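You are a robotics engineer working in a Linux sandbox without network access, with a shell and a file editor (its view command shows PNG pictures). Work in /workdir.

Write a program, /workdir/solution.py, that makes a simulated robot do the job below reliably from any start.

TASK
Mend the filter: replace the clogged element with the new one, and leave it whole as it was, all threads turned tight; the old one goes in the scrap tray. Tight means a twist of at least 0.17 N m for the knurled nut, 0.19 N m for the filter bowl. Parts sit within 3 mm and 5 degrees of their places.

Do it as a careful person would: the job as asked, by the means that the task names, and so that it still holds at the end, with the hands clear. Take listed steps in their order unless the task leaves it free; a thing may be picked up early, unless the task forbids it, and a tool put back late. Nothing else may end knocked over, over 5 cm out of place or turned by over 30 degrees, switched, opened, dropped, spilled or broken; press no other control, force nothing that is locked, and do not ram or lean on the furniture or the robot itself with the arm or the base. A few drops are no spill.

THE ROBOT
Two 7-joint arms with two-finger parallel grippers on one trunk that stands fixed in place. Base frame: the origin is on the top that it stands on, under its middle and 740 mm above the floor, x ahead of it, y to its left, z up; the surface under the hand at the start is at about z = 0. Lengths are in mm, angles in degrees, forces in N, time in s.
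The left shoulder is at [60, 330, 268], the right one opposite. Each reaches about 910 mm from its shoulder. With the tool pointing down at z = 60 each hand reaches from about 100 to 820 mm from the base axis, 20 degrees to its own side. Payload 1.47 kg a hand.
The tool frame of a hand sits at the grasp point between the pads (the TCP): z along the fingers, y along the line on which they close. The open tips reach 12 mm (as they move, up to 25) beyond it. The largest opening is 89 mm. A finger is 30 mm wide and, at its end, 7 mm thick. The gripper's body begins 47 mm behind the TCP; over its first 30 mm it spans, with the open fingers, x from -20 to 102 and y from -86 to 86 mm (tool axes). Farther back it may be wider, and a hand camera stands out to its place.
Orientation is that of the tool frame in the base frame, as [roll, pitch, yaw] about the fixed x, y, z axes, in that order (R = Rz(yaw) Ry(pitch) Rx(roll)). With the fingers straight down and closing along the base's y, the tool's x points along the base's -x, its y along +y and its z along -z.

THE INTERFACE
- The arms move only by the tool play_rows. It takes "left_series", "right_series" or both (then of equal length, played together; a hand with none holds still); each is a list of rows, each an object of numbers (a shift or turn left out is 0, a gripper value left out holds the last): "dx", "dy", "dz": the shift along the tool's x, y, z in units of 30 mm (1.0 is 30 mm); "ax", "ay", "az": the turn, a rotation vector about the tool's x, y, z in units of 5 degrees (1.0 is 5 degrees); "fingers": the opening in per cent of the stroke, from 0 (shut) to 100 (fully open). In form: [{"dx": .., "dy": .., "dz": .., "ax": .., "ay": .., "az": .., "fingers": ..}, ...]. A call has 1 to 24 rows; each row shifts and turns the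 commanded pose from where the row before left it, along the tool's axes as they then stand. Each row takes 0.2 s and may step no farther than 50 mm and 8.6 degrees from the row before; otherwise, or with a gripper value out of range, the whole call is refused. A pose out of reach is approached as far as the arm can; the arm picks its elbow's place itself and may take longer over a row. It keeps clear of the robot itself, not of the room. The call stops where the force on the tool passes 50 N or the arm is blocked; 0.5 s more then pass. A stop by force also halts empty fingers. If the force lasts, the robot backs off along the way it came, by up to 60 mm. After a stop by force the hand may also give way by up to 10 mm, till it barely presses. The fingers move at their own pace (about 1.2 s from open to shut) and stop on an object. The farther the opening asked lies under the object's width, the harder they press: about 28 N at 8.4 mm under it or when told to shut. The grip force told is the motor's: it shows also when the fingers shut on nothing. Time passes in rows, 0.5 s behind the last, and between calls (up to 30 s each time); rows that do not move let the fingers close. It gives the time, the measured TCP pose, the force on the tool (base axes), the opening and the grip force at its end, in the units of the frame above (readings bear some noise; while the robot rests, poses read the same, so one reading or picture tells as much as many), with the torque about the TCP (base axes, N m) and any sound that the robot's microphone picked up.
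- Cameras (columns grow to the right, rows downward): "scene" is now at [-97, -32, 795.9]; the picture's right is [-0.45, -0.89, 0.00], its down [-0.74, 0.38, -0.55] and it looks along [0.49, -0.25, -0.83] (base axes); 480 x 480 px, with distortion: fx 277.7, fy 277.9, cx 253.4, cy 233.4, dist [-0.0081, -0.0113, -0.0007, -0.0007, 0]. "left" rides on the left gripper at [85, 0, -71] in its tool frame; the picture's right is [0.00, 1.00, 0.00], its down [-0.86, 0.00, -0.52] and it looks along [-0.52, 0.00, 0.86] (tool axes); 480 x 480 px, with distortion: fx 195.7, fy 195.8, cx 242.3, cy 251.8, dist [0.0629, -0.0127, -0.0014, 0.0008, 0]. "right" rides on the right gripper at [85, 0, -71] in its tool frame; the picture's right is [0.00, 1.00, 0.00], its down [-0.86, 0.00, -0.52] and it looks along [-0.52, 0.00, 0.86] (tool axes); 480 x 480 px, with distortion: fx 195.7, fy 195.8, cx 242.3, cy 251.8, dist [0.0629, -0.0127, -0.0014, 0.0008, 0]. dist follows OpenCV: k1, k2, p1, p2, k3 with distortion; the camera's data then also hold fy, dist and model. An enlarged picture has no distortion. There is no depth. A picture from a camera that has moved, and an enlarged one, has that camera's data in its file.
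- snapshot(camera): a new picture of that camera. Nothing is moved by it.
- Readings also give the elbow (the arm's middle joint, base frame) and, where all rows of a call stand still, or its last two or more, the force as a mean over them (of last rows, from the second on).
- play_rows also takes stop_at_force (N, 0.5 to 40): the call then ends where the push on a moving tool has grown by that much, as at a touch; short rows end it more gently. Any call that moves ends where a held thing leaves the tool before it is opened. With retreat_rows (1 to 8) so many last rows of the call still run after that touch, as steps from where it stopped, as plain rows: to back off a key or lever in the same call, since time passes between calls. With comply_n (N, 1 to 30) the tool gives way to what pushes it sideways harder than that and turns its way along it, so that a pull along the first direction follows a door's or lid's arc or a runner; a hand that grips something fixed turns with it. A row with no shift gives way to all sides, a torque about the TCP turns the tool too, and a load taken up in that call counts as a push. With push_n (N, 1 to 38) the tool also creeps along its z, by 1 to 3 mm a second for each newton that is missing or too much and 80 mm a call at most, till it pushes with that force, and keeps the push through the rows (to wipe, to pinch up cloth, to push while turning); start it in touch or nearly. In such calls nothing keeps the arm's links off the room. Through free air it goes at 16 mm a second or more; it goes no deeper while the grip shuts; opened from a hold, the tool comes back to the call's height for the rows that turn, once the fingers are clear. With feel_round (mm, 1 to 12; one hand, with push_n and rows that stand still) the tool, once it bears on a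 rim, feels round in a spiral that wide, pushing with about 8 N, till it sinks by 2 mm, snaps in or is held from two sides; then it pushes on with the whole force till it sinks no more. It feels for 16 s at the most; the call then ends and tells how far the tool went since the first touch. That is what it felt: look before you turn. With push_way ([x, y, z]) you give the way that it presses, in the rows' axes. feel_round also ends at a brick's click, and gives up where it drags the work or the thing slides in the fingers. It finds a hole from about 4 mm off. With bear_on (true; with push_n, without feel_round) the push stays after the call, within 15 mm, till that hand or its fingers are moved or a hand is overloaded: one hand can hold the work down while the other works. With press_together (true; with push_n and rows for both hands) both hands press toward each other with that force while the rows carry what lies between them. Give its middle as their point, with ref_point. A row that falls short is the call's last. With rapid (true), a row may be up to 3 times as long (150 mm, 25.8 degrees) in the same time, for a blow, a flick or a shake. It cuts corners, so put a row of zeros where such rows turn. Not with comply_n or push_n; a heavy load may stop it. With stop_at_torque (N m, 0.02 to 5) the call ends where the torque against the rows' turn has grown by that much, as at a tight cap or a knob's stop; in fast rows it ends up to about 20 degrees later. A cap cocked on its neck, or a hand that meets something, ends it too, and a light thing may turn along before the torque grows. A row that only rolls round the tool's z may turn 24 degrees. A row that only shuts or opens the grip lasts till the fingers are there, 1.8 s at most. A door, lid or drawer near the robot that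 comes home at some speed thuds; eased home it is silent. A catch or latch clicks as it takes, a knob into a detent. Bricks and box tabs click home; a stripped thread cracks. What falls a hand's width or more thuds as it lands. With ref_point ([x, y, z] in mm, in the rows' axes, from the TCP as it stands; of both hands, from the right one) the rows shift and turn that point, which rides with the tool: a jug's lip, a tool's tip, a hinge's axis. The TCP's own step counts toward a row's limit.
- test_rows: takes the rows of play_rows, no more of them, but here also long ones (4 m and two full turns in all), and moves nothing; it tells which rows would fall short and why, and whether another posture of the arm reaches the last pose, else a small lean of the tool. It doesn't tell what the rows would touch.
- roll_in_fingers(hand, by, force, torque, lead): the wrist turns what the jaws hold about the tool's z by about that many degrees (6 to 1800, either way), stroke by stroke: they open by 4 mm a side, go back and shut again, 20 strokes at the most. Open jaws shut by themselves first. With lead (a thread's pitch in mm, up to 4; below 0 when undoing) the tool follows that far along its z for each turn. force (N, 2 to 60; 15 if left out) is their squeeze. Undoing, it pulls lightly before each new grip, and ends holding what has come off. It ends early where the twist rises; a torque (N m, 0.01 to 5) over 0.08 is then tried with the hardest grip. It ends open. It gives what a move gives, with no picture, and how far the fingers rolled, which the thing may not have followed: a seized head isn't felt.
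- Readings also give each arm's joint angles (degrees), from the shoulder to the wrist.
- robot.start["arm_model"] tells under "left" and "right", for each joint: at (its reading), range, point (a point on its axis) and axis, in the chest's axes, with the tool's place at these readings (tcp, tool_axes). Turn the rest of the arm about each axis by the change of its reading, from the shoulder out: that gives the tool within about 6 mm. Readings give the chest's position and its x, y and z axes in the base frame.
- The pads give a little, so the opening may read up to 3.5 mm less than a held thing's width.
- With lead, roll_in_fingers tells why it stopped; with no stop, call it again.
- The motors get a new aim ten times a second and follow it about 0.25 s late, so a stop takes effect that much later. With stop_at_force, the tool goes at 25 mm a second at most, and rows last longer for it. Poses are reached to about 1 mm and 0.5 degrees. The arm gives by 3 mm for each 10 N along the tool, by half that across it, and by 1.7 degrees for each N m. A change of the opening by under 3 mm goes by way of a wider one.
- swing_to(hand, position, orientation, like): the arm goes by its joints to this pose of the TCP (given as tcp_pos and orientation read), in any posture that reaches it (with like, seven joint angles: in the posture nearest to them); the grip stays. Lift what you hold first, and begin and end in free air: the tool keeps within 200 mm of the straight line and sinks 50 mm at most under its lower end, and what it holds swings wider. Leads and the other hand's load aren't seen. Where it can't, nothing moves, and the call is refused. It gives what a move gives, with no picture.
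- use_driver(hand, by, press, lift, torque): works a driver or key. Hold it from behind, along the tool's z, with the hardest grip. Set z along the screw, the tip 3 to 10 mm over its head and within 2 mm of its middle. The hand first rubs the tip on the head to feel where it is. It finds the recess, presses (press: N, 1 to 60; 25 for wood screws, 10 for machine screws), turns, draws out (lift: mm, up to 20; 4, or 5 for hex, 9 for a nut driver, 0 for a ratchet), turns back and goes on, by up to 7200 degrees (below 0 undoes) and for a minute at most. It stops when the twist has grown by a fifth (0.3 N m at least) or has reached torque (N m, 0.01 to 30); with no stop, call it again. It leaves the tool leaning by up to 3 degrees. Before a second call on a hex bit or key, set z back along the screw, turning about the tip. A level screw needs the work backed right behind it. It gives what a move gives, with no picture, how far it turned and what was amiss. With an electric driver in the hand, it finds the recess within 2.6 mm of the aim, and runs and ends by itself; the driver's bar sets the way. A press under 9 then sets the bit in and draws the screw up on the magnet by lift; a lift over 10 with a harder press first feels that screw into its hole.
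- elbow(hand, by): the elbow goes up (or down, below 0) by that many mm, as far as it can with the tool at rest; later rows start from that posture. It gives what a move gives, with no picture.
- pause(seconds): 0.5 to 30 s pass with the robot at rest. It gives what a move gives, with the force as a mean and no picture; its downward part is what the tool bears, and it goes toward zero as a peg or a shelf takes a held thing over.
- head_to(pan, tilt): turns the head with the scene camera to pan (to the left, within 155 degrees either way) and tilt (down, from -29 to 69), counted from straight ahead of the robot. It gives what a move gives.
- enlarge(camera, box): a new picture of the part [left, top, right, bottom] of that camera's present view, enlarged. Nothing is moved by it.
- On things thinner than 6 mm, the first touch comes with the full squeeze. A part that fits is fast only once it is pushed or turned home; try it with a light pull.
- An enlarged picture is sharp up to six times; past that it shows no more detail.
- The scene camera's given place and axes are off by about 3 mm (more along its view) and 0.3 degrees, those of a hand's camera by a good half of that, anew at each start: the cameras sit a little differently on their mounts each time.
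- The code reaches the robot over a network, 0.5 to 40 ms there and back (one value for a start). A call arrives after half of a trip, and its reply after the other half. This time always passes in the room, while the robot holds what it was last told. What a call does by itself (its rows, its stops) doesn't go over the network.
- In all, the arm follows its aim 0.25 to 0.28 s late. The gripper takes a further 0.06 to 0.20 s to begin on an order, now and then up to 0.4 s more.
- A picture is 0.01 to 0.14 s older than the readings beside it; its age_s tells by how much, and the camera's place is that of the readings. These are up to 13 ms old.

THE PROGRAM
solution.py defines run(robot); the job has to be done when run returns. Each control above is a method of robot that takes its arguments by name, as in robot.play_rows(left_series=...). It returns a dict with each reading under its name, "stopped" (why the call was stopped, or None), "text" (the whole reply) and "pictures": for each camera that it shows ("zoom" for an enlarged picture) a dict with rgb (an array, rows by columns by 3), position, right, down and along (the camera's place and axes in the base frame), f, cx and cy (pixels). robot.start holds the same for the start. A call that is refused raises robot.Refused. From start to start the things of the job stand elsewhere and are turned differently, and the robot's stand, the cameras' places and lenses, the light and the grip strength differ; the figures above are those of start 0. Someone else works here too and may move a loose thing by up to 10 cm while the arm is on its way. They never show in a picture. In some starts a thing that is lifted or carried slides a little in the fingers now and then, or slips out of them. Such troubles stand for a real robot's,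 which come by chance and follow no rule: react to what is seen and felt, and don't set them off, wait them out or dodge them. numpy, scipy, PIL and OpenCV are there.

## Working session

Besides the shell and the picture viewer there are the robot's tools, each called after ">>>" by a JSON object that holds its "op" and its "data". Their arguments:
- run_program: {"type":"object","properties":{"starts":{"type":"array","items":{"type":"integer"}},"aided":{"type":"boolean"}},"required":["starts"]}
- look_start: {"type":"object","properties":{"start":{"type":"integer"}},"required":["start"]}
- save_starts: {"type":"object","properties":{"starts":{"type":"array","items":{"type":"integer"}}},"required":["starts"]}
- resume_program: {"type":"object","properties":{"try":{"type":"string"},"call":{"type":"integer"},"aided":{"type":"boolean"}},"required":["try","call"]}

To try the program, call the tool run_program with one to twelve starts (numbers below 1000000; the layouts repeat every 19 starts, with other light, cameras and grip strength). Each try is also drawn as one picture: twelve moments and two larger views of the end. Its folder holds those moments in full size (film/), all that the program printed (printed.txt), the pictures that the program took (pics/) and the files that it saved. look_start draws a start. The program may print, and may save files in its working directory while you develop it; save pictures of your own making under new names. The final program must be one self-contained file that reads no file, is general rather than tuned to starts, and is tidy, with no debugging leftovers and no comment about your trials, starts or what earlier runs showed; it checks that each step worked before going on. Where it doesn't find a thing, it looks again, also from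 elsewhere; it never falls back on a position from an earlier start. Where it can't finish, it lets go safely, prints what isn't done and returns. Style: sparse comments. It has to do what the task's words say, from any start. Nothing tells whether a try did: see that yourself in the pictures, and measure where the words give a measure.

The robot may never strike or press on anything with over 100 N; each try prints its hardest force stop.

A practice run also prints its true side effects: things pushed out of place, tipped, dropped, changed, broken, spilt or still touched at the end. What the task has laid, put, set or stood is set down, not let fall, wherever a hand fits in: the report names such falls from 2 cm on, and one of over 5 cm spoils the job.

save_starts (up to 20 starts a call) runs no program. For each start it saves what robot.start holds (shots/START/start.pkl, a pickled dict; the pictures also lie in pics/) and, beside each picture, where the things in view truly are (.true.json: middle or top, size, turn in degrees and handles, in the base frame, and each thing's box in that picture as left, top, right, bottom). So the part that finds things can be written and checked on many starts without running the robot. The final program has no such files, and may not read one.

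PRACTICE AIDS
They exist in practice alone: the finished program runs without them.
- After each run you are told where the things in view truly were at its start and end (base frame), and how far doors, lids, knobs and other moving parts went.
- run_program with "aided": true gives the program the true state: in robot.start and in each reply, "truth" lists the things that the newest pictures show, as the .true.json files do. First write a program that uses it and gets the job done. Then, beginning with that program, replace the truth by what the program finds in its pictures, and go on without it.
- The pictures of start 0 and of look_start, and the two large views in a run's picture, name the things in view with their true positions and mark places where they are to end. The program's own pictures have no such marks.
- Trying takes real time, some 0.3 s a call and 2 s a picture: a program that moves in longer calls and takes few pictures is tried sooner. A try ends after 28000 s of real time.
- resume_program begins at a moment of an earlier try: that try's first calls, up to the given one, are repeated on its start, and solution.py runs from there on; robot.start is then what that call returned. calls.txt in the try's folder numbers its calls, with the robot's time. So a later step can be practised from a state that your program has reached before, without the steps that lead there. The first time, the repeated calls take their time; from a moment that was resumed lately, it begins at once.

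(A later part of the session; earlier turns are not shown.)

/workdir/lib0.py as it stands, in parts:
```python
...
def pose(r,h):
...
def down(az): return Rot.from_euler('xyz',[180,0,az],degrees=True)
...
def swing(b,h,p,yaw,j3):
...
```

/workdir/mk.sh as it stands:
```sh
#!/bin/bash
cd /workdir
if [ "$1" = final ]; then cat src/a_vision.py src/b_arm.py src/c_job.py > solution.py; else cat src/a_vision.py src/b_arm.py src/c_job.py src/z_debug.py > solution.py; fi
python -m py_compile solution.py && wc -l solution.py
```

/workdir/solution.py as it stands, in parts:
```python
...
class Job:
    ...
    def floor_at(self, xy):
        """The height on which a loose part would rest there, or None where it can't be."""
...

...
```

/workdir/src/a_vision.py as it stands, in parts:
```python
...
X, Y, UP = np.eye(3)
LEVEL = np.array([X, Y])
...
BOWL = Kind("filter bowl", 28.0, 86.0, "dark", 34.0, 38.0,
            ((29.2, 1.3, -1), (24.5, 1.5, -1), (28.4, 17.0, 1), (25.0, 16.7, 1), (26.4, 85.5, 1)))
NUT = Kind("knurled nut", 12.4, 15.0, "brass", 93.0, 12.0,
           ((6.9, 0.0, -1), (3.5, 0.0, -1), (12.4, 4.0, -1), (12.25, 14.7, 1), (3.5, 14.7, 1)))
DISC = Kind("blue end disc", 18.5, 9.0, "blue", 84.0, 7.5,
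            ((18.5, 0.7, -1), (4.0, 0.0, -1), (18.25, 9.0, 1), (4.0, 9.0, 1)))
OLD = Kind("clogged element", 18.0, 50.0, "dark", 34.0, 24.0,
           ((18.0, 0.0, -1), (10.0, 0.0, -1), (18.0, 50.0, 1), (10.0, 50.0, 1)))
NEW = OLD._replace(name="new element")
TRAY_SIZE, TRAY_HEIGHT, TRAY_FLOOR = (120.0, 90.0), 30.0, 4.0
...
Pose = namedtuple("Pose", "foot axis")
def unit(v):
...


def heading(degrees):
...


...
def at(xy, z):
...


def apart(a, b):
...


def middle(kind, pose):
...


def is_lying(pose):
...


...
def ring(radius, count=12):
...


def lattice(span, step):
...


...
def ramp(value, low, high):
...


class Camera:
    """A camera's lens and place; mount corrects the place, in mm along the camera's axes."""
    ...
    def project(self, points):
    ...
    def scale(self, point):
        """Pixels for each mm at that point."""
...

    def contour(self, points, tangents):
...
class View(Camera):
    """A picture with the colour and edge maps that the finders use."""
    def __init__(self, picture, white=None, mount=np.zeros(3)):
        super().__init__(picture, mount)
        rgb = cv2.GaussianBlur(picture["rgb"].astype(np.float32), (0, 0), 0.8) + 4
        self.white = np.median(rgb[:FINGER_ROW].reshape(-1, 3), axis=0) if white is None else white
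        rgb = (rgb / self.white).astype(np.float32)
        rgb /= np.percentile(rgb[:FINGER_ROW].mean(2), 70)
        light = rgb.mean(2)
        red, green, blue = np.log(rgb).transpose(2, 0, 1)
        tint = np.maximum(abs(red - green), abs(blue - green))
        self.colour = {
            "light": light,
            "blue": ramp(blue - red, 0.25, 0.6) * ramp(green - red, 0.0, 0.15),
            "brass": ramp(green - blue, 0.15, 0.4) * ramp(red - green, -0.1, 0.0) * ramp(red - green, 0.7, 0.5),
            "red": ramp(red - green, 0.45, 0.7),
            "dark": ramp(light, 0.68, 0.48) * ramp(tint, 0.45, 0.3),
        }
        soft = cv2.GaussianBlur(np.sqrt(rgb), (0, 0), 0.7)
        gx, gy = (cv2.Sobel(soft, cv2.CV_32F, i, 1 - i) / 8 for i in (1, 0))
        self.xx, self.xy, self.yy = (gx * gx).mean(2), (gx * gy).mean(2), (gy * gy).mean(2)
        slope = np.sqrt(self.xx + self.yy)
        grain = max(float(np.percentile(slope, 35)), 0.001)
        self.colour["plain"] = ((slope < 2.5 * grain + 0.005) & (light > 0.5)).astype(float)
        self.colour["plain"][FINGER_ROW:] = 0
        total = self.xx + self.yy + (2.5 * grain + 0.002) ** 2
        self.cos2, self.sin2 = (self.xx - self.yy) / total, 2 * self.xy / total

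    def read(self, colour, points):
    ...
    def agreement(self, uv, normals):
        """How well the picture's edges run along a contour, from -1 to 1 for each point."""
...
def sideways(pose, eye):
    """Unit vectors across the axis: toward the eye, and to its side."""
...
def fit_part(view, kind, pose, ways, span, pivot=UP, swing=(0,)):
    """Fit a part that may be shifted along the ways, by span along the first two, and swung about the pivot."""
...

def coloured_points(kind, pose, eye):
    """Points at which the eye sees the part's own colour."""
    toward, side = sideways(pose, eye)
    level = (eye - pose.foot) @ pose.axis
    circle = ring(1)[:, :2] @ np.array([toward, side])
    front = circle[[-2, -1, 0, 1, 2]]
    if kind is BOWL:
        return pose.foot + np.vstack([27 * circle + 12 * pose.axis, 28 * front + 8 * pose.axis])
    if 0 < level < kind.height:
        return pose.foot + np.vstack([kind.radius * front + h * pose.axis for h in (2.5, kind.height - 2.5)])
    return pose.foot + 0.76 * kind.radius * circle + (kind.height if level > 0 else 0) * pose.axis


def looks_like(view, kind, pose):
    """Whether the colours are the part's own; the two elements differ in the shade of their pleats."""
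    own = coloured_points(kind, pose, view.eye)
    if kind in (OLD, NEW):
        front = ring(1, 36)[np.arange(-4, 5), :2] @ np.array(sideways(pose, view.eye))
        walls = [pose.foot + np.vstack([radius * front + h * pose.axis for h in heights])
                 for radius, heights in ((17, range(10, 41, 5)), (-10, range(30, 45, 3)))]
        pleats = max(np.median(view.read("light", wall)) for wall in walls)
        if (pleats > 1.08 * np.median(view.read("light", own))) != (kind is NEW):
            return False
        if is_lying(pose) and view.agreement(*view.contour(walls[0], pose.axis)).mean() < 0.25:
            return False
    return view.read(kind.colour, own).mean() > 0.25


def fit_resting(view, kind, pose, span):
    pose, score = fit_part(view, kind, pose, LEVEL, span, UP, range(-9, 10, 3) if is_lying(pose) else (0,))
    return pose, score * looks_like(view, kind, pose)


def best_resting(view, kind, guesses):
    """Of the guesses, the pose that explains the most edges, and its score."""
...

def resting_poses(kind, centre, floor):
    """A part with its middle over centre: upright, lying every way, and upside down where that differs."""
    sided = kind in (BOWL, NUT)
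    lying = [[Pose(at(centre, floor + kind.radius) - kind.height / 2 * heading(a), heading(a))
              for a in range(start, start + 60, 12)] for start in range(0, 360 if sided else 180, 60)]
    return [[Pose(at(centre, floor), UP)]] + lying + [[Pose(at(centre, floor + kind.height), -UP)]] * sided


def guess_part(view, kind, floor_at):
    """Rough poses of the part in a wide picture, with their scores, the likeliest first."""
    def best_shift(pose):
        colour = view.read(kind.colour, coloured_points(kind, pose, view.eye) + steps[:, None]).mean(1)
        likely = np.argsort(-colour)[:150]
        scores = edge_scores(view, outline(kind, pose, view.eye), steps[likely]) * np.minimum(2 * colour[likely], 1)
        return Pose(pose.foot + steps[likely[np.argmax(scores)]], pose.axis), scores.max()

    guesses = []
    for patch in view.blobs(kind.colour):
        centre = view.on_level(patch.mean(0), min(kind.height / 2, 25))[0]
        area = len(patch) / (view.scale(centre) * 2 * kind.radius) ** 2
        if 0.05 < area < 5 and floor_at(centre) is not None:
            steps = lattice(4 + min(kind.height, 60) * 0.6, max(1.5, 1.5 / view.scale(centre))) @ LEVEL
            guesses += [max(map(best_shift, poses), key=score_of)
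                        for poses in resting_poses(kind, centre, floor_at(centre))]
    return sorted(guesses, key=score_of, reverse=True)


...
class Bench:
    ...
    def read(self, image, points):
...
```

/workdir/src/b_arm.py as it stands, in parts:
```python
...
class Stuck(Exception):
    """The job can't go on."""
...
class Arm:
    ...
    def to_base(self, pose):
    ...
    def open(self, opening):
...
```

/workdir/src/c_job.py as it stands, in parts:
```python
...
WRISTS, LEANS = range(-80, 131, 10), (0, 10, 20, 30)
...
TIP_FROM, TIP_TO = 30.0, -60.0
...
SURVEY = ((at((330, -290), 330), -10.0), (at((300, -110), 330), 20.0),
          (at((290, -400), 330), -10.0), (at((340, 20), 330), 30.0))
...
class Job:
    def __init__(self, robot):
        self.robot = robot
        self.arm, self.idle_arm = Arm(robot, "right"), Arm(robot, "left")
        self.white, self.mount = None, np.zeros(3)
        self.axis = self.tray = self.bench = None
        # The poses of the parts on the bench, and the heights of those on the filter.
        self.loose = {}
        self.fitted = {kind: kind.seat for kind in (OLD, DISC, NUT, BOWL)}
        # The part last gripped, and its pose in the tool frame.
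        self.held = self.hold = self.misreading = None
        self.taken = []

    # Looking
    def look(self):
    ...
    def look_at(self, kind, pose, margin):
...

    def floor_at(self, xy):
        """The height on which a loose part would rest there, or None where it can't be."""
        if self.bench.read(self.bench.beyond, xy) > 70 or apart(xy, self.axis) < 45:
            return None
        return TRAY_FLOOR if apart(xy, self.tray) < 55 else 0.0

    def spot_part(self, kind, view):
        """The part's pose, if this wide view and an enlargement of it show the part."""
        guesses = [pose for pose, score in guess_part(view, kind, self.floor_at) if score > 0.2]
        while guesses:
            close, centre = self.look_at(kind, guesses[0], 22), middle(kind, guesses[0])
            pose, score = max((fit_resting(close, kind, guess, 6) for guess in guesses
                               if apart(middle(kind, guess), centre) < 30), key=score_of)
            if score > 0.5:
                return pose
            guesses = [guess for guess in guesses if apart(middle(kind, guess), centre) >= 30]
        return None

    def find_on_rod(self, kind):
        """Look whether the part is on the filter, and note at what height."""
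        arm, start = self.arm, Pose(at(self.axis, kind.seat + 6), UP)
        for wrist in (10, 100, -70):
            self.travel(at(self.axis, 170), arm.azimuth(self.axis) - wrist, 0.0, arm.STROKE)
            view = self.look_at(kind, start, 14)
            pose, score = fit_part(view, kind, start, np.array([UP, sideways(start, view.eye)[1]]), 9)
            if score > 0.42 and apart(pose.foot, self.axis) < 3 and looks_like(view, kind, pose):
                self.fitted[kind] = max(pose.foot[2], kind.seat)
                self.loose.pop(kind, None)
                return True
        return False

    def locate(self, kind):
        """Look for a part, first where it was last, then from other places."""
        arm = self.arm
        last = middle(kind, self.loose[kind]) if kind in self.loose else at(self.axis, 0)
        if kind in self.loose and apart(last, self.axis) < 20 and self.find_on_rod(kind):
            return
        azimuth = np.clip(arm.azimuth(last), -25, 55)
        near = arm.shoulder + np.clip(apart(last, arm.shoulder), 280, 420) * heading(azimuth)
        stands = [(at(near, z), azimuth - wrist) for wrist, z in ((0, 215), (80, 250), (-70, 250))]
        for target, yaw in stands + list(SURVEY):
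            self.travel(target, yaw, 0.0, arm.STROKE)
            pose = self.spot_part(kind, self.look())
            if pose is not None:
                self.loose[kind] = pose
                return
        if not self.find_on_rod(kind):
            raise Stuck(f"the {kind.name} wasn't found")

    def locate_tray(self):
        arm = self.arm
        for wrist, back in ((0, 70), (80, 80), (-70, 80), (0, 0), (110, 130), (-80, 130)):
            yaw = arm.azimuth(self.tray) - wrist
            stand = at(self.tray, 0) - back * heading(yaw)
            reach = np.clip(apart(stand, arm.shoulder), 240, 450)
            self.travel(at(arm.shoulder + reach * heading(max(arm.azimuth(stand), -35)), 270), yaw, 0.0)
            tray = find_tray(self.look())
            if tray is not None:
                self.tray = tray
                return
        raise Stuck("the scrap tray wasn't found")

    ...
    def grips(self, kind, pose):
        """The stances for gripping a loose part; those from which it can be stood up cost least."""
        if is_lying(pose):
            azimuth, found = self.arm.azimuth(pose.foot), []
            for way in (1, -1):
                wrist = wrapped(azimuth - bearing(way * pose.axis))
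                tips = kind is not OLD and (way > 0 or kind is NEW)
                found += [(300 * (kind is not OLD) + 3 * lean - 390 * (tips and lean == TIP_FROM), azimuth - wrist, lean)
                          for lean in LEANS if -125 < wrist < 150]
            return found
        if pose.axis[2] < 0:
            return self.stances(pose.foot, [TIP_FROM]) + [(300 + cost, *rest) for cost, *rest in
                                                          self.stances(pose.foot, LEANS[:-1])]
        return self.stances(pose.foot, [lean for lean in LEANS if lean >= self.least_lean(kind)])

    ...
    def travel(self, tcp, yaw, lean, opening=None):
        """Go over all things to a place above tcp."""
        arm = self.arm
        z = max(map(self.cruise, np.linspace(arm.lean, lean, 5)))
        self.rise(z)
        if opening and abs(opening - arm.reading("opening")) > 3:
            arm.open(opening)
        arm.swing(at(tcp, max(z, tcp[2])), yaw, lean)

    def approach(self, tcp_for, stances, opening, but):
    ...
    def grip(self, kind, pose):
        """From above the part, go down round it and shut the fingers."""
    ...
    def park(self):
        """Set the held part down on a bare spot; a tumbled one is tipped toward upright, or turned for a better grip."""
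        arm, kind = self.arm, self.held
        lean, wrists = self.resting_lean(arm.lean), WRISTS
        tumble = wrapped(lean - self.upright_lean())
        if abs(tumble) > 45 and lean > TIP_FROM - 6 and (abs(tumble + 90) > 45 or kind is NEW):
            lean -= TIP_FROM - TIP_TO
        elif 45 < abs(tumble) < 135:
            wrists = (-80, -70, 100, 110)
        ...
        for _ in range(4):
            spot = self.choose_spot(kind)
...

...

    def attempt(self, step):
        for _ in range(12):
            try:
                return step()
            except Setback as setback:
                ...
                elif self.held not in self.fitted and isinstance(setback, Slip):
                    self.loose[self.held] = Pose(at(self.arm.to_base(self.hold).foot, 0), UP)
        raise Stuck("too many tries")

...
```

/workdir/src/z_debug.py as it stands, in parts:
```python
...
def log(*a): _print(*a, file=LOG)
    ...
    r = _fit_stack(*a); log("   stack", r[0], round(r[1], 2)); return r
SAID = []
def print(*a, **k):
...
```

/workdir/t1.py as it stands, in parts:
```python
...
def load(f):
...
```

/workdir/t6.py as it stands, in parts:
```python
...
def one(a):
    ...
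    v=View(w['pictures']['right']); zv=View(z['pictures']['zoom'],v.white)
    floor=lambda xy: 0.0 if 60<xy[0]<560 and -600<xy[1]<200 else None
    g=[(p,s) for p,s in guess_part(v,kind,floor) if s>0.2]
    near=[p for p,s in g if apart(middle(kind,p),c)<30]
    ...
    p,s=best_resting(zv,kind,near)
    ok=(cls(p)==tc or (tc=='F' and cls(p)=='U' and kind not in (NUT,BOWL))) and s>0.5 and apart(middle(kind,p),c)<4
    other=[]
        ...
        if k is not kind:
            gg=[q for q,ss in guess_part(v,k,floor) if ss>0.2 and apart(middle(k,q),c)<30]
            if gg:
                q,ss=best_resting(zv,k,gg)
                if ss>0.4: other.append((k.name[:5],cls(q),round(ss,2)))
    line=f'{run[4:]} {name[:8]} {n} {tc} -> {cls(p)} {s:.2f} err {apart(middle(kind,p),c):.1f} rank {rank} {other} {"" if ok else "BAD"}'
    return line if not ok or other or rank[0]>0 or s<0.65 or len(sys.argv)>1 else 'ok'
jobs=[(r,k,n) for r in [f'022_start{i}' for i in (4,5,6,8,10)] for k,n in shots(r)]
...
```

```bash
cd /workdir && cat > t5.py <<'EOF'
import pickle,glob,sys
exec(open('src/a_vision.py').read())
np.set_printoptions(precision=2,suppress=True,linewidth=170)
res={'new element':[], 'clogged element':[]}
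for d in sorted(glob.glob('runs/015_*')+glob.glob('runs/02*')):
    white=None
    for f in sorted(glob.glob(d+'/p*.pkl')):
        r=pickle.load(open(f,'rb')); name,pic=list(r['pictures'].items())[0]
        if name!='zoom':
            if white is None: white=View(pic).white
            continue
        if white is None: continue
        T={t['name']:t for t in r['truth'] if 'centre' in t}
        for kind in (OLD,NEW):
            t=T.get(kind.name)
            if not t or 3<t['tilt']<87: continue
            c=np.array(t['centre']); pose=Pose(c-25*UP,UP); cam=Camera(pic)
            uv=cam.project(np.array([pose.foot,pose.foot+50*UP]))
            if not (np.isfinite(uv).all() and (uv>60).all() and (uv<420).all()): continue
            if any(n in T and apart(T[n]['centre'],t['centre'])<5 for n in ('blue end disc','filter bowl')): continue
            view=View(pic,white)
            if t['tilt']<4: pose,sc=fit_part(view,kind,pose,LEVEL,4)
            elif c[2]<20: pose,sc=max((fit_part(view,kind,Pose(c-25*heading(a),heading(a)),LEVEL,4,UP,range(-9,10,3)) for a in range(0,180,20)),key=score_of)
            else: continue
            own = coloured_points(kind, pose, view.eye)
            front = ring(1, 36)[np.arange(-4, 5), :2] @ np.array(sideways(pose, view.eye))
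            walls = [pose.foot + np.vstack([radius * front + h * pose.axis for h in heights]) for radius, heights in ((17, range(10, 41, 5)), (-10, range(30, 45, 3)))]
            rgb=(cv2.GaussianBlur(pic['rgb'].astype(np.float32),(0,0),.8)+4)/white
            view.colour['warm']=np.log(rgb[...,0]/rgb[...,2])
            cap=np.median(view.read("light", own)); w0=np.median(view.read('warm',own))
            toward=sideways(pose,view.eye)[0]; slant=unit(view.eye-middle(kind,pose))@toward
            st=view.agreement(*view.contour(walls[0], pose.axis)).mean()
            res[kind.name].append((d[5:]+f[-9:-4],sc,slant,*[np.median(view.read("light", w))/cap for w in walls],*[np.median(view.read("warm", w))-w0 for w in walls],st))
pickle.dump(res,open('pleats.pkl','wb'))
for k,v in res.items():
    a=np.array([x[1:] for x in v]); a=a[a[:,0]>0.4]
    for lo,hi in ((0,.2),(.2,.4),(.4,1.01)):
        b=a[(a[:,1]>=lo)&(a[:,1]<hi)]
        if len(b): print(k,lo,len(b),*[f'{n} {np.percentile(b[:,i],[0,10,50,90,100])}' for n,i in (('\n  L0',2),('L1',3),('\n  W0',4),('W1',5),('st',6))])
EOF
time python t5.py
```

```text
new element 0 5 
  L0 [0.91 0.94 1.01 1.08 1.09] L1 [0.9  0.92 1.77 1.88 1.94] 
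  W0 [-0.01 -0.    0.05  0.13  0.13] W1 [0.11 0.11 0.12 0.14 0.14] st [-0.    0.01  0.07  0.11  0.12]
new element 0.2 20 
  L0 [1.32 1.38 1.7  1.95 2.13] L1 [0.72 0.87 1.38 1.91 1.94] 
  W0 [0.09 0.11 0.13 0.16 0.16] W1 [0.09 0.11 0.14 0.16 0.17] st [0.29 0.44 0.55 0.61 0.63]
new element 0.4 72 
  L0 [0.91 1.32 1.73 2.67 3.19] L1 [0.77 0.89 1.15 1.76 2.93] 
  W0 [-0.01  0.08  0.12  0.17  0.2 ] W1 [-0.07  0.02  0.13  0.16  0.42] st [0.02 0.29 0.67 0.86 0.91]
clogged element 0 5 
  L0 [0.72 0.73 0.85 0.88 0.9 ] L1 [0.67 0.68 0.7  0.77 0.8 ] 
  W0 [0.04 0.04 0.39 0.44 0.45] W1 [0.4  0.4  0.42 0.44 0.44] st [0.01 0.02 0.03 0.08 0.09]
clogged element 0.2 8 
  L0 [0.62 0.64 0.66 0.72 0.74] L1 [0.65 0.66 0.66 0.7  0.77] 
  W0 [0.45 0.46 0.49 0.52 0.55] W1 [0.42 0.43 0.45 0.46 0.46] st [0.06 0.1  0.26 0.39 0.42]
clogged element 0.4 32 
  L0 [0.42 0.52 0.71 0.91 1.12] L1 [0.27 0.4  0.61 0.97 1.03] 
  W0 [0.11 0.39 0.57 0.61 0.8 ] W1 [0.01 0.03 0.43 0.58 1.11] st [0.21 0.41 0.55 0.76 0.79]
real	0m31.489s
user	0m29.580s
sys	0m1.670s
```

```bash
cd /workdir && python - <<'EOF'
s=open('src/a_vision.py').read()
a=s.index('def looks_like'); b=s.index('def fit_resting')
s=s[:a]+'''def looks_like(view, kind, pose):
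    """Whether the colours are the part's own; an element shows pleats, brown ones if it is clogged."""
    own = coloured_points(kind, pose, view.eye)
    if kind in (OLD, NEW):
        toward, side = sideways(pose, view.eye)
        front = ring(1, 36)[np.arange(-4, 5), :2] @ np.array([toward, side])
        outside = unit(view.eye - middle(kind, pose)) @ toward > 0.2
        radius, heights = (17, range(10, 41, 5)) if outside else (-10, range(30, 45, 3))
        pleats = pose.foot + np.vstack([radius * front + h * pose.axis for h in heights])
        if (np.median(view.read("warmth", pleats)) - np.median(view.read("warmth", own)) > 0.29) != (kind is OLD):
            return False
        if is_lying(pose) and view.agreement(*view.contour(pleats, pose.axis)).mean() < 0.2:
            return False
    return view.read(kind.colour, own).mean() > 0.25


'''+s[b:]
s=s.replace('''            "light": light,\n''','''            "warmth": red - blue,\n''')
s=s.replace('''def resting_poses(kind, centre, floor):
    """A part with its middle over centre: upright, lying every way, and upside down where that differs."""
    sided = kind in (BOWL, NUT)
''','''def tumbled_poses(kind, centre, floor):
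    """A part with its middle over centre, lying every way and upside down where that differs; in groups."""
    sided = kind in (BOWL, NUT)
''').replace('''    return [[Pose(at(centre, floor), UP)]] + lying + [[''','''    return lying + [[''')
s=s.replace('def guess_part(view, kind, floor_at):','def guess_part(view, kind, floor_at, tumbled=False):')
s=s.replace('''        if 0.05 < area < 5 and floor_at(centre) is not None:
            steps = lattice(4 + min(kind.height, 60) * 0.6, max(1.5, 1.5 / view.scale(centre))) @ LEVEL
            guesses += [max(map(best_shift, poses), key=score_of)
                        for poses in resting_poses(kind, centre, floor_at(centre))]
''','''        floor = floor_at(centre)
        if 0.05 < area < 5 and floor is not None:
            steps = lattice(4 + min(kind.height, 60) * 0.6, max(1.5, 1.5 / view.scale(centre))) @ LEVEL
            groups = [[Pose(at(centre, floor), UP)]] + tumbled * tumbled_poses(kind, centre, floor)
            guesses += [max(map(best_shift, poses), key=score_of) for poses in groups]
''')
open('src/a_vision.py','w').write(s)
EOF
./mk.sh final; cat > t11.py <<'EOF'
import sys,pickle,time,numpy as np,cv2
from solution import *
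np.set_printoptions(precision=2,suppress=True)
K={k.name:k for k in (BOWL,NUT,DISC,OLD,NEW)}
for spec in sys.argv[1:]:
    run,name,n=spec.split(':'); n=int(n); kind=[k for k in K.values() if name in k.name][0]
    w=pickle.load(open(f'runs/{run}/p{n:04d}.pkl','rb')); z=pickle.load(open(f'runs/{run}/p{n+1:04d}.pkl','rb'))
    t=[t for t in w['truth']+z['truth'] if t['name']==kind.name][0]; c=np.array(t['centre'])
    v=View(w['pictures']['right']); zv=View(z['pictures']['zoom'],v.white); print(spec)
    for p,s in guess_part(v,kind,lambda xy: 0.0 if apart(xy,c)<60 else None,True):
        if s>0.2 and apart(middle(kind,p),c)<30:
            q,s2=fit_resting(zv,kind,p,6); print(round(s,2),(middle(kind,p)-c).round(),p.axis,'->',round(s2,2),(middle(kind,q)-c).round(),q.axis,view_c if 0 else zv.read(kind.colour,coloured_points(kind,q,zv.eye)).mean().round(2))
EOF
python t11.py 022_start10:nut:339 022_start10:nut:342 020_start12:nut:341
```

```text
1187 solution.py
022_start10:nut:339
0.61 [ 2. -2. -6.] [0. 0. 1.] -> 0.48 [-0.  1. -6.] [0. 0. 1.] 0.62
0.55 [ 4. -1. -6.] [-0. -0. -1.] -> 0.45 [ 2. -1. -6.] [ 0.  0. -1.] 0.61
0.54 [15. -5. -1.] [ 0.81 -0.59  0.  ] -> 0.38 [16. -5. -1.] [ 0.86 -0.51  0.  ] 0.36
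0.48 [13. -9. -1.] [-0.81  0.59  0.  ] -> 0.0 [16. -7. -1.] [-0.88  0.48  0.  ] 0.04
0.33 [ 4. 14. -1.] [ 0.1  -0.99  0.  ] -> 0.34 [ 9. 12. -1.] [ 0.16 -0.99  0.  ] 0.58
0.32 [15. -5. -1.] [1. 0. 0.] -> 0.0 [19. -4. -1.] [ 0.99 -0.11  0.  ] 0.0
0.3 [ 4.  3. -1.] [-1.  0.  0.] -> 0.4 [ 4.  3. -1.] [-0.98  0.19  0.  ] 0.65
0.3 [ 2.  3. -1.] [0.31 0.95 0.  ] -> 0.25 [ 2.  1. -1.] [0.43 0.9  0.  ] 0.69
022_start10:nut:342
0.6 [ 2. -2. -6.] [0. 0. 1.] -> 0.43 [ 3. -0. -6.] [0. 0. 1.] 0.65
0.52 [ 2.  2. -6.] [-0. -0. -1.] -> 0.4 [ 2.  1. -6.] [ 0.  0. -1.] 0.58
0.41 [-1. -2. -1.] [ 0.98 -0.21  0.  ] -> 0.0 [-0.  0. -1.] [ 0.94 -0.35  0.  ] 0.0
0.39 [ 4. 12. -1.] [-0.1  -0.99  0.  ] -> 0.34 [ 1.  6. -1.] [-0.02 -1.    0.  ] 0.69
0.39 [13. -4. -1.] [1. 0. 0.] -> 0.0 [17. -9. -1.] [ 1.   -0.04  0.  ] 0.0
0.38 [-12.   0.  -1.] [-0.98  0.21  0.  ] -> 0.29 [-17.  -4.  -1.] [-0.99  0.17  0.  ] 0.29
0.35 [ 4. 12. -1.] [0.1  0.99 0.  ] -> 0.29 [ 1. 10. -1.] [0.2  0.98 0.  ] 0.58
0.32 [ 4. -4. -1.] [-0.67 -0.74  0.  ] -> 0.28 [ 3. -3. -1.] [-0.7  -0.72  0.  ] 0.7
020_start12:nut:341
0.75 [ 2.  3. -6.] [0. 0. 1.] -> 0.47 [ 4.  4. -6.] [0. 0. 1.] 0.67
0.67 [ 2.  3. -6.] [-0. -0. -1.] -> 0.43 [ 4.  2. -6.] [ 0.  0. -1.] 0.5
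0.4 [ 0.  1. -1.] [-0.1  -0.99  0.  ] -> 0.0 [ 2.  2. -1.] [ 0. -1.  0.] 0.22
0.38 [ 0. -1. -1.] [0.1  0.99 0.  ] -> 0.0 [ 1.  1. -1.] [-0.19  0.98  0.  ] 0.06
0.27 [-9. 12. -1.] [-0.67  0.74  0.  ] -> 0.23 [-6. 14. -1.] [-0.57  0.82  0.  ] 0.51
0.24 [ 0.  3. -1.] [0.67 0.74 0.  ] -> 0.27 [-1. -1. -1.] [0.68 0.73 0.  ] 0.6
0.24 [ 0.  5. -1.] [ 0.98 -0.21  0.  ] -> 0.23 [-6.  6. -1.] [ 0.96 -0.29  0.  ] 0.69
0.22 [ -6. -10.  -1.] [-0.67 -0.74  0.  ] -> 0.22 [-3. -4. -1.] [-0.77 -0.64  0.  ] 0.65
```

```bash
cd /workdir && python - <<'EOF'
s=open('src/a_vision.py').read()
a=s.index('def coloured_points'); b=s.index('def looks_like')
s=s[:a]+'''def coloured_points(kind, pose, eye):
    """Points at which the eye sees the part's own colour."""
    toward, side = sideways(pose, eye)
    steepness = unit(eye - middle(kind, pose)) @ pose.axis
    circle = ring(1)[:, :2] @ np.array([toward, side])
    front = circle[[-2, -1, 0, 1, 2]]
    if kind is BOWL:
        return pose.foot + np.vstack([27 * circle + 12 * pose.axis, 28 * front + 8 * pose.axis])
    low = min(height for radius, height, _ in kind.circles if radius > kind.radius - 2)
    if abs(steepness) < 0.45:
        return pose.foot + np.vstack([kind.radius * front + h * pose.axis for h in (low + 2, kind.height - 2)])
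    return pose.foot + 0.76 * kind.radius * circle + (kind.height if steepness > 0 else low) * pose.axis


'''+s[b:]
open('src/a_vision.py','w').write(s)
EOF
./mk.sh final; python t11.py 022_start10:nut:339 022_start10:nut:342 020_start12:nut:341
```

```text
1188 solution.py
022_start10:nut:339
0.61 [ 2. -2. -6.] [0. 0. 1.] -> 0.48 [-0.  1. -6.] [0. 0. 1.] 0.62
0.55 [ 0.  9. -1.] [ 0.67 -0.74  0.  ] -> 0.4 [ 0.  4. -1.] [ 0.77 -0.64  0.  ] 0.8
0.55 [ 4. -1. -6.] [-0. -0. -1.] -> 0.45 [ 2. -1. -6.] [ 0.  0. -1.] 0.66
0.45 [-1.  4. -1.] [-0.67  0.74  0.  ] -> 0.39 [-1.  6. -1.] [-0.72  0.7   0.  ] 0.4
0.43 [-3.  1. -1.] [1. 0. 0.] -> 0.37 [-2.  1. -1.] [ 0.99 -0.11  0.  ] 0.88
0.41 [ 5. -5. -1.] [-0.31  0.95  0.  ] -> 0.31 [ 8. -6. -1.] [-0.44  0.9   0.  ] 0.5
0.34 [-4.  3. -1.] [-1.  0.  0.] -> 0.29 [-5.  4. -1.] [-0.99  0.12  0.  ] 0.3
0.29 [ 2. -5. -1.] [-0.1  -0.99  0.  ] -> 0.23 [ 1. -5. -1.] [-0.22 -0.98  0.  ] 0.48
022_start10:nut:342
0.6 [ 2.  2. -6.] [-0. -0. -1.] -> 0.4 [ 2.  1. -6.] [ 0.  0. -1.] 0.65
0.6 [ 2. -2. -6.] [0. 0. 1.] -> 0.43 [ 3. -0. -6.] [0. 0. 1.] 0.65
0.57 [ 4. -2. -1.] [-0.91  0.41  0.  ] -> 0.61 [ 4. -1. -1.] [-0.95  0.3   0.  ] 1.0
0.5 [ 2.  2. -1.] [ 0.91 -0.41  0.  ] -> 0.75 [-0.  0. -1.] [ 0.94 -0.35  0.  ] 1.0
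0.46 [-5. -4. -1.] [1. 0. 0.] -> 0.38 [-2. -8. -1.] [ 0.98 -0.18  0.  ] 0.59
0.38 [ 4. -2. -1.] [-0.5  -0.87  0.  ] -> 0.38 [ 0.  3. -1.] [-0.34 -0.94  0.  ] 0.5
0.37 [ -1. -11.  -1.] [-0.98 -0.21  0.  ] -> 0.29 [-2. -7. -1.] [-1.   -0.05  0.  ] 0.59
0.35 [ 2. -7. -1.] [0.5  0.87 0.  ] -> 0.34 [ 2. -0. -1.] [0.67 0.74 0.  ] 0.49
020_start12:nut:341
0.75 [ 2.  3. -6.] [0. 0. 1.] -> 0.47 [ 4.  4. -6.] [0. 0. 1.] 0.67
0.66 [ 2.  3. -6.] [-0. -0. -1.] -> 0.43 [ 4.  2. -6.] [ 0.  0. -1.] 0.4
0.49 [ 4.  7. -1.] [ 0.31 -0.95  0.  ] -> 0.48 [ 4.  7. -1.] [ 0.2  -0.98  0.  ] 0.8
0.44 [ 9.  3. -1.] [-0.81  0.59  0.  ] -> 0.36 [ 9. -1. -1.] [-0.74  0.67  0.  ] 0.6
0.42 [ 2.  1. -1.] [-0.1   0.99  0.  ] -> 0.64 [ 1.  1. -1.] [-0.2   0.98  0.  ] 1.0
0.3 [ 4.  7. -1.] [-0.67 -0.74  0.  ] -> 0.22 [ 6.  9. -1.] [-0.71 -0.71  0.  ] 0.44
0.3 [ 4.  3. -1.] [ 0.81 -0.59  0.  ] -> 0.22 [ 4. -0. -1.] [ 0.86 -0.51  0.  ] 0.51
0.26 [ 2.  3. -1.] [0.67 0.74 0.  ] -> 0.27 [-1. -1. -1.] [0.75 0.67 0.  ] 0.58
```

```bash
cd /workdir && python - <<'EOF'
s=open('src/a_vision.py').read()
s=s.replace('''            "brass": ramp(green - blue, 0.15, 0.4) * ramp(red - green, -0.1, 0.0) * ramp(red - green, 0.7, 0.5),
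''','''            "brass": (ramp(green - blue, 0.15, 0.4) * ramp(red - green, -0.1, 0.0) * ramp(red - green, 0.7, 0.5)
                      * ramp(light, 0.25, 0.4)),
''')
open('src/a_vision.py','w').write(s)
s=open('t6.py').read()
s=s.replace("floor=lambda xy: 0.0 if 60<xy[0]<560 and -600<xy[1]<200 else None","floor=lambda xy: 0.0 if apart(xy,c)<60 else None")
s=s.replace("guess_part(v,kind,floor)","guess_part(v,kind,floor,True)").replace("guess_part(v,k,floor)","guess_part(v,k,floor,True)").replace("round(ss,2)","round(float(ss),2)").replace("s>0.5 and apart(middle(kind,p),c)<4","s>0.55 and apart(middle(kind,p),c)<5").replace("ss>0.4:","ss>0.45:").replace("or rank[0]>0 or s<0.65","or s<0.62").replace("Pool(8)","Pool(2)")
open('t6.py','w').write(s)
EOF
./mk.sh final; time OMP_NUM_THREADS=1 python t6.py
```

```text
1189 solution.py
start4 filter b 263 L -> L 0.60 err 1.0 rank [0] [] 
start4 knurled  274 U -> U 0.94 err 1.9 rank [0] [('blue ', 'L', 0.47)] 
start5 filter b 270 L -> L 0.81 err 2.7 rank [0] [('new e', 'L', 0.5)] 
start5 knurled  280 F -> F 0.94 err 1.6 rank [0] [('blue ', 'L', 0.5)] 
start6 filter b 264 L -> L 0.58 err 2.7 rank [0] [] 
start8 filter b 272 L -> L 0.57 err 3.2 rank [0] [] 
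start10 knurled  339 L -> U 0.48 err 1.1 rank [0] [] BAD
65 ok
real	1m30.995s
user	2m53.295s
sys	0m2.391s
```

```bash
cd /workdir && python - <<'EOF'
s=open('src/c_job.py').read()
a=s.index('    def floor_at'); b=s.index('    def find_on_rod')
s=s[:a]+'''    def floor_at(self, xy):
        """The height on which a loose part would rest there, or None where it can't be."""
        if self.bench.read(self.bench.beyond, xy) > 70 or apart(xy, self.axis) < 45 or np.hypot(*xy[:2]) < 70:
            return None
        return TRAY_FLOOR if apart(xy, self.tray) < 55 else 0.0

    def spot_part(self, kind, view, tumbled):
        """The part's pose, if this wide view and an enlargement of it show the part."""
        guesses = [pose for pose, score in guess_part(view, kind, self.floor_at, tumbled) if score > 0.2]
        for _ in range(4):
            if not guesses:
                break
            centre = middle(kind, guesses[0])
            pose, score = best_resting(self.look_at(kind, guesses[0], 22), kind,
                                       [guess for guess in guesses if apart(middle(kind, guess), centre) < 30])
            if score > 0.52:
                return pose
            guesses = [guess for guess in guesses if apart(middle(kind, guess), centre) >= 30]
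        return None

'''+s[b:]
a=s.index('    def locate(self'); b=s.index('    def locate_tray')
s=s[:a]+'''    def locate(self, kind):
        """Look for a part, first where it was last, then from other places."""
        arm, known = self.arm, self.loose.get(kind, Pose(at(self.axis, 0) + 100 * Y, UP))
        last, tumbled = middle(kind, known), known.axis[2] < 0.7
        if apart(last, self.axis) < 30 and self.find_on_rod(kind):
            return
        azimuth = np.clip(arm.azimuth(last), -25, 60)
        near = arm.shoulder + np.clip(apart(last, arm.shoulder), 280, 440) * heading(azimuth)
        stands = [(at(near, z), azimuth - wrist) for wrist, z in ((0, 215), (80, 250), (-70, 250))]
        stands.sort(key=lambda stand: -round((last - near) @ heading(stand[1]) / 80))
        stands = [stands[(self.setbacks + i) % 3] for i in range(3)]
        for i, (target, yaw) in enumerate(stands + list(SURVEY) + stands):
            self.travel(target, yaw, 0.0, arm.STROKE)
            pose = self.spot_part(kind, self.look(), tumbled or i > 2 or self.setbacks > 2)
            if pose is not None:
                self.loose[kind] = pose
                return
        if not self.find_on_rod(kind):
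            raise Stuck(f"the {kind.name} wasn't found")

'''+s[b:]
s=s.replace('''        self.taken = []
''','''        self.taken, self.setbacks = [], 0
''')
s=s.replace('''        for _ in range(12):
            try:
                return step()''','''        for self.setbacks in range(12):
            try:
                return step()''')
s=s.replace('''                    self.loose[self.held] = Pose(at(self.arm.to_base(self.hold).foot, 0), UP)
''','''                    self.note_fall()
''')
s=s.replace('''    def attempt(self, step):''','''    def note_fall(self):
        """The part is somewhere under the hand, and may be lying."""
        centre = middle(self.held, self.arm.to_base(self.hold))
        self.loose[self.held] = Pose(at(centre, self.held.radius) - self.held.height / 2 * X, X)

    def attempt(self, step):''')
s=s.replace('''        arm.swing(at(tcp, max(z, tcp[2])), yaw, lean)
''','''        # With the fingers raised the arm has little room, so it travels with them down.
        if arm.lean < -10:
            arm.swing(arm.aim, arm.yaw)
        arm.swing(at(tcp, max(z, tcp[2])), yaw, lean if lean > -10 else 0.0)
        if lean <= -10:
            arm.swing(arm.aim, yaw, lean)
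''')
s=s.replace('''                found += [(300 * (kind is not OLD) + 3 * lean - 390 * (tips and lean == TIP_FROM), azimuth - wrist, lean)
                          for lean in LEANS if -125 < wrist < 150]''','''                found += [(0 if tips and lean == TIP_FROM else 300 * (kind is not OLD) + 3 * lean,
                           azimuth - wrist, lean) for lean in LEANS if -125 < wrist < 150]''')
s=s.replace('''"""Set the held part down on a bare spot; a tumbled one is tipped toward upright, or turned for a better grip."""''','''"""Set the held part down on a bare spot; tip a tumbled one toward upright, or turn it for a better grip."""''')
open('src/c_job.py','w').write(s)

s=open('src/z_debug.py').read()
s=s.replace('''SAID = []''','''KINDS = {k.name: k for k in (BOWL, NUT, DISC, OLD, NEW)}
def save_state(job, step):
    d = {k: v for k, v in job.__dict__.items() if k in ("white", "mount", "axis", "tray", "misreading", "taken")}
    d.update(loose={k.name: tuple(p) for k, p in job.loose.items()}, fitted={k.name: z for k, z in job.fitted.items()},
             held=job.held and job.held.name, hold=job.hold and tuple(job.hold), holding=job.arm.holding, step=step)
    if job.bench is not None and not hasattr(job, "saved_bench"):
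        pickle.dump(job.bench.__dict__, open("bench.pkl", "wb")); job.saved_bench = True
    pickle.dump(d, open(f"s{job.robot.n:04d}.pkl", "wb"))
_attempt = Job.attempt
def attempt(self, step):
    name = (step.func.__name__, step.args[0].name) if isinstance(step, partial) else (step.__name__, None)
    def wrapped_step():
        log("== STEP", name, "at call", self.robot.n); save_state(self, name)
        return step()
    return _attempt(self, wrapped_step)
Job.attempt = attempt
SAID = []''')
open('src/z_debug.py','w').write(s)
EOF
./mk.sh
```

```text
1285 solution.py
```

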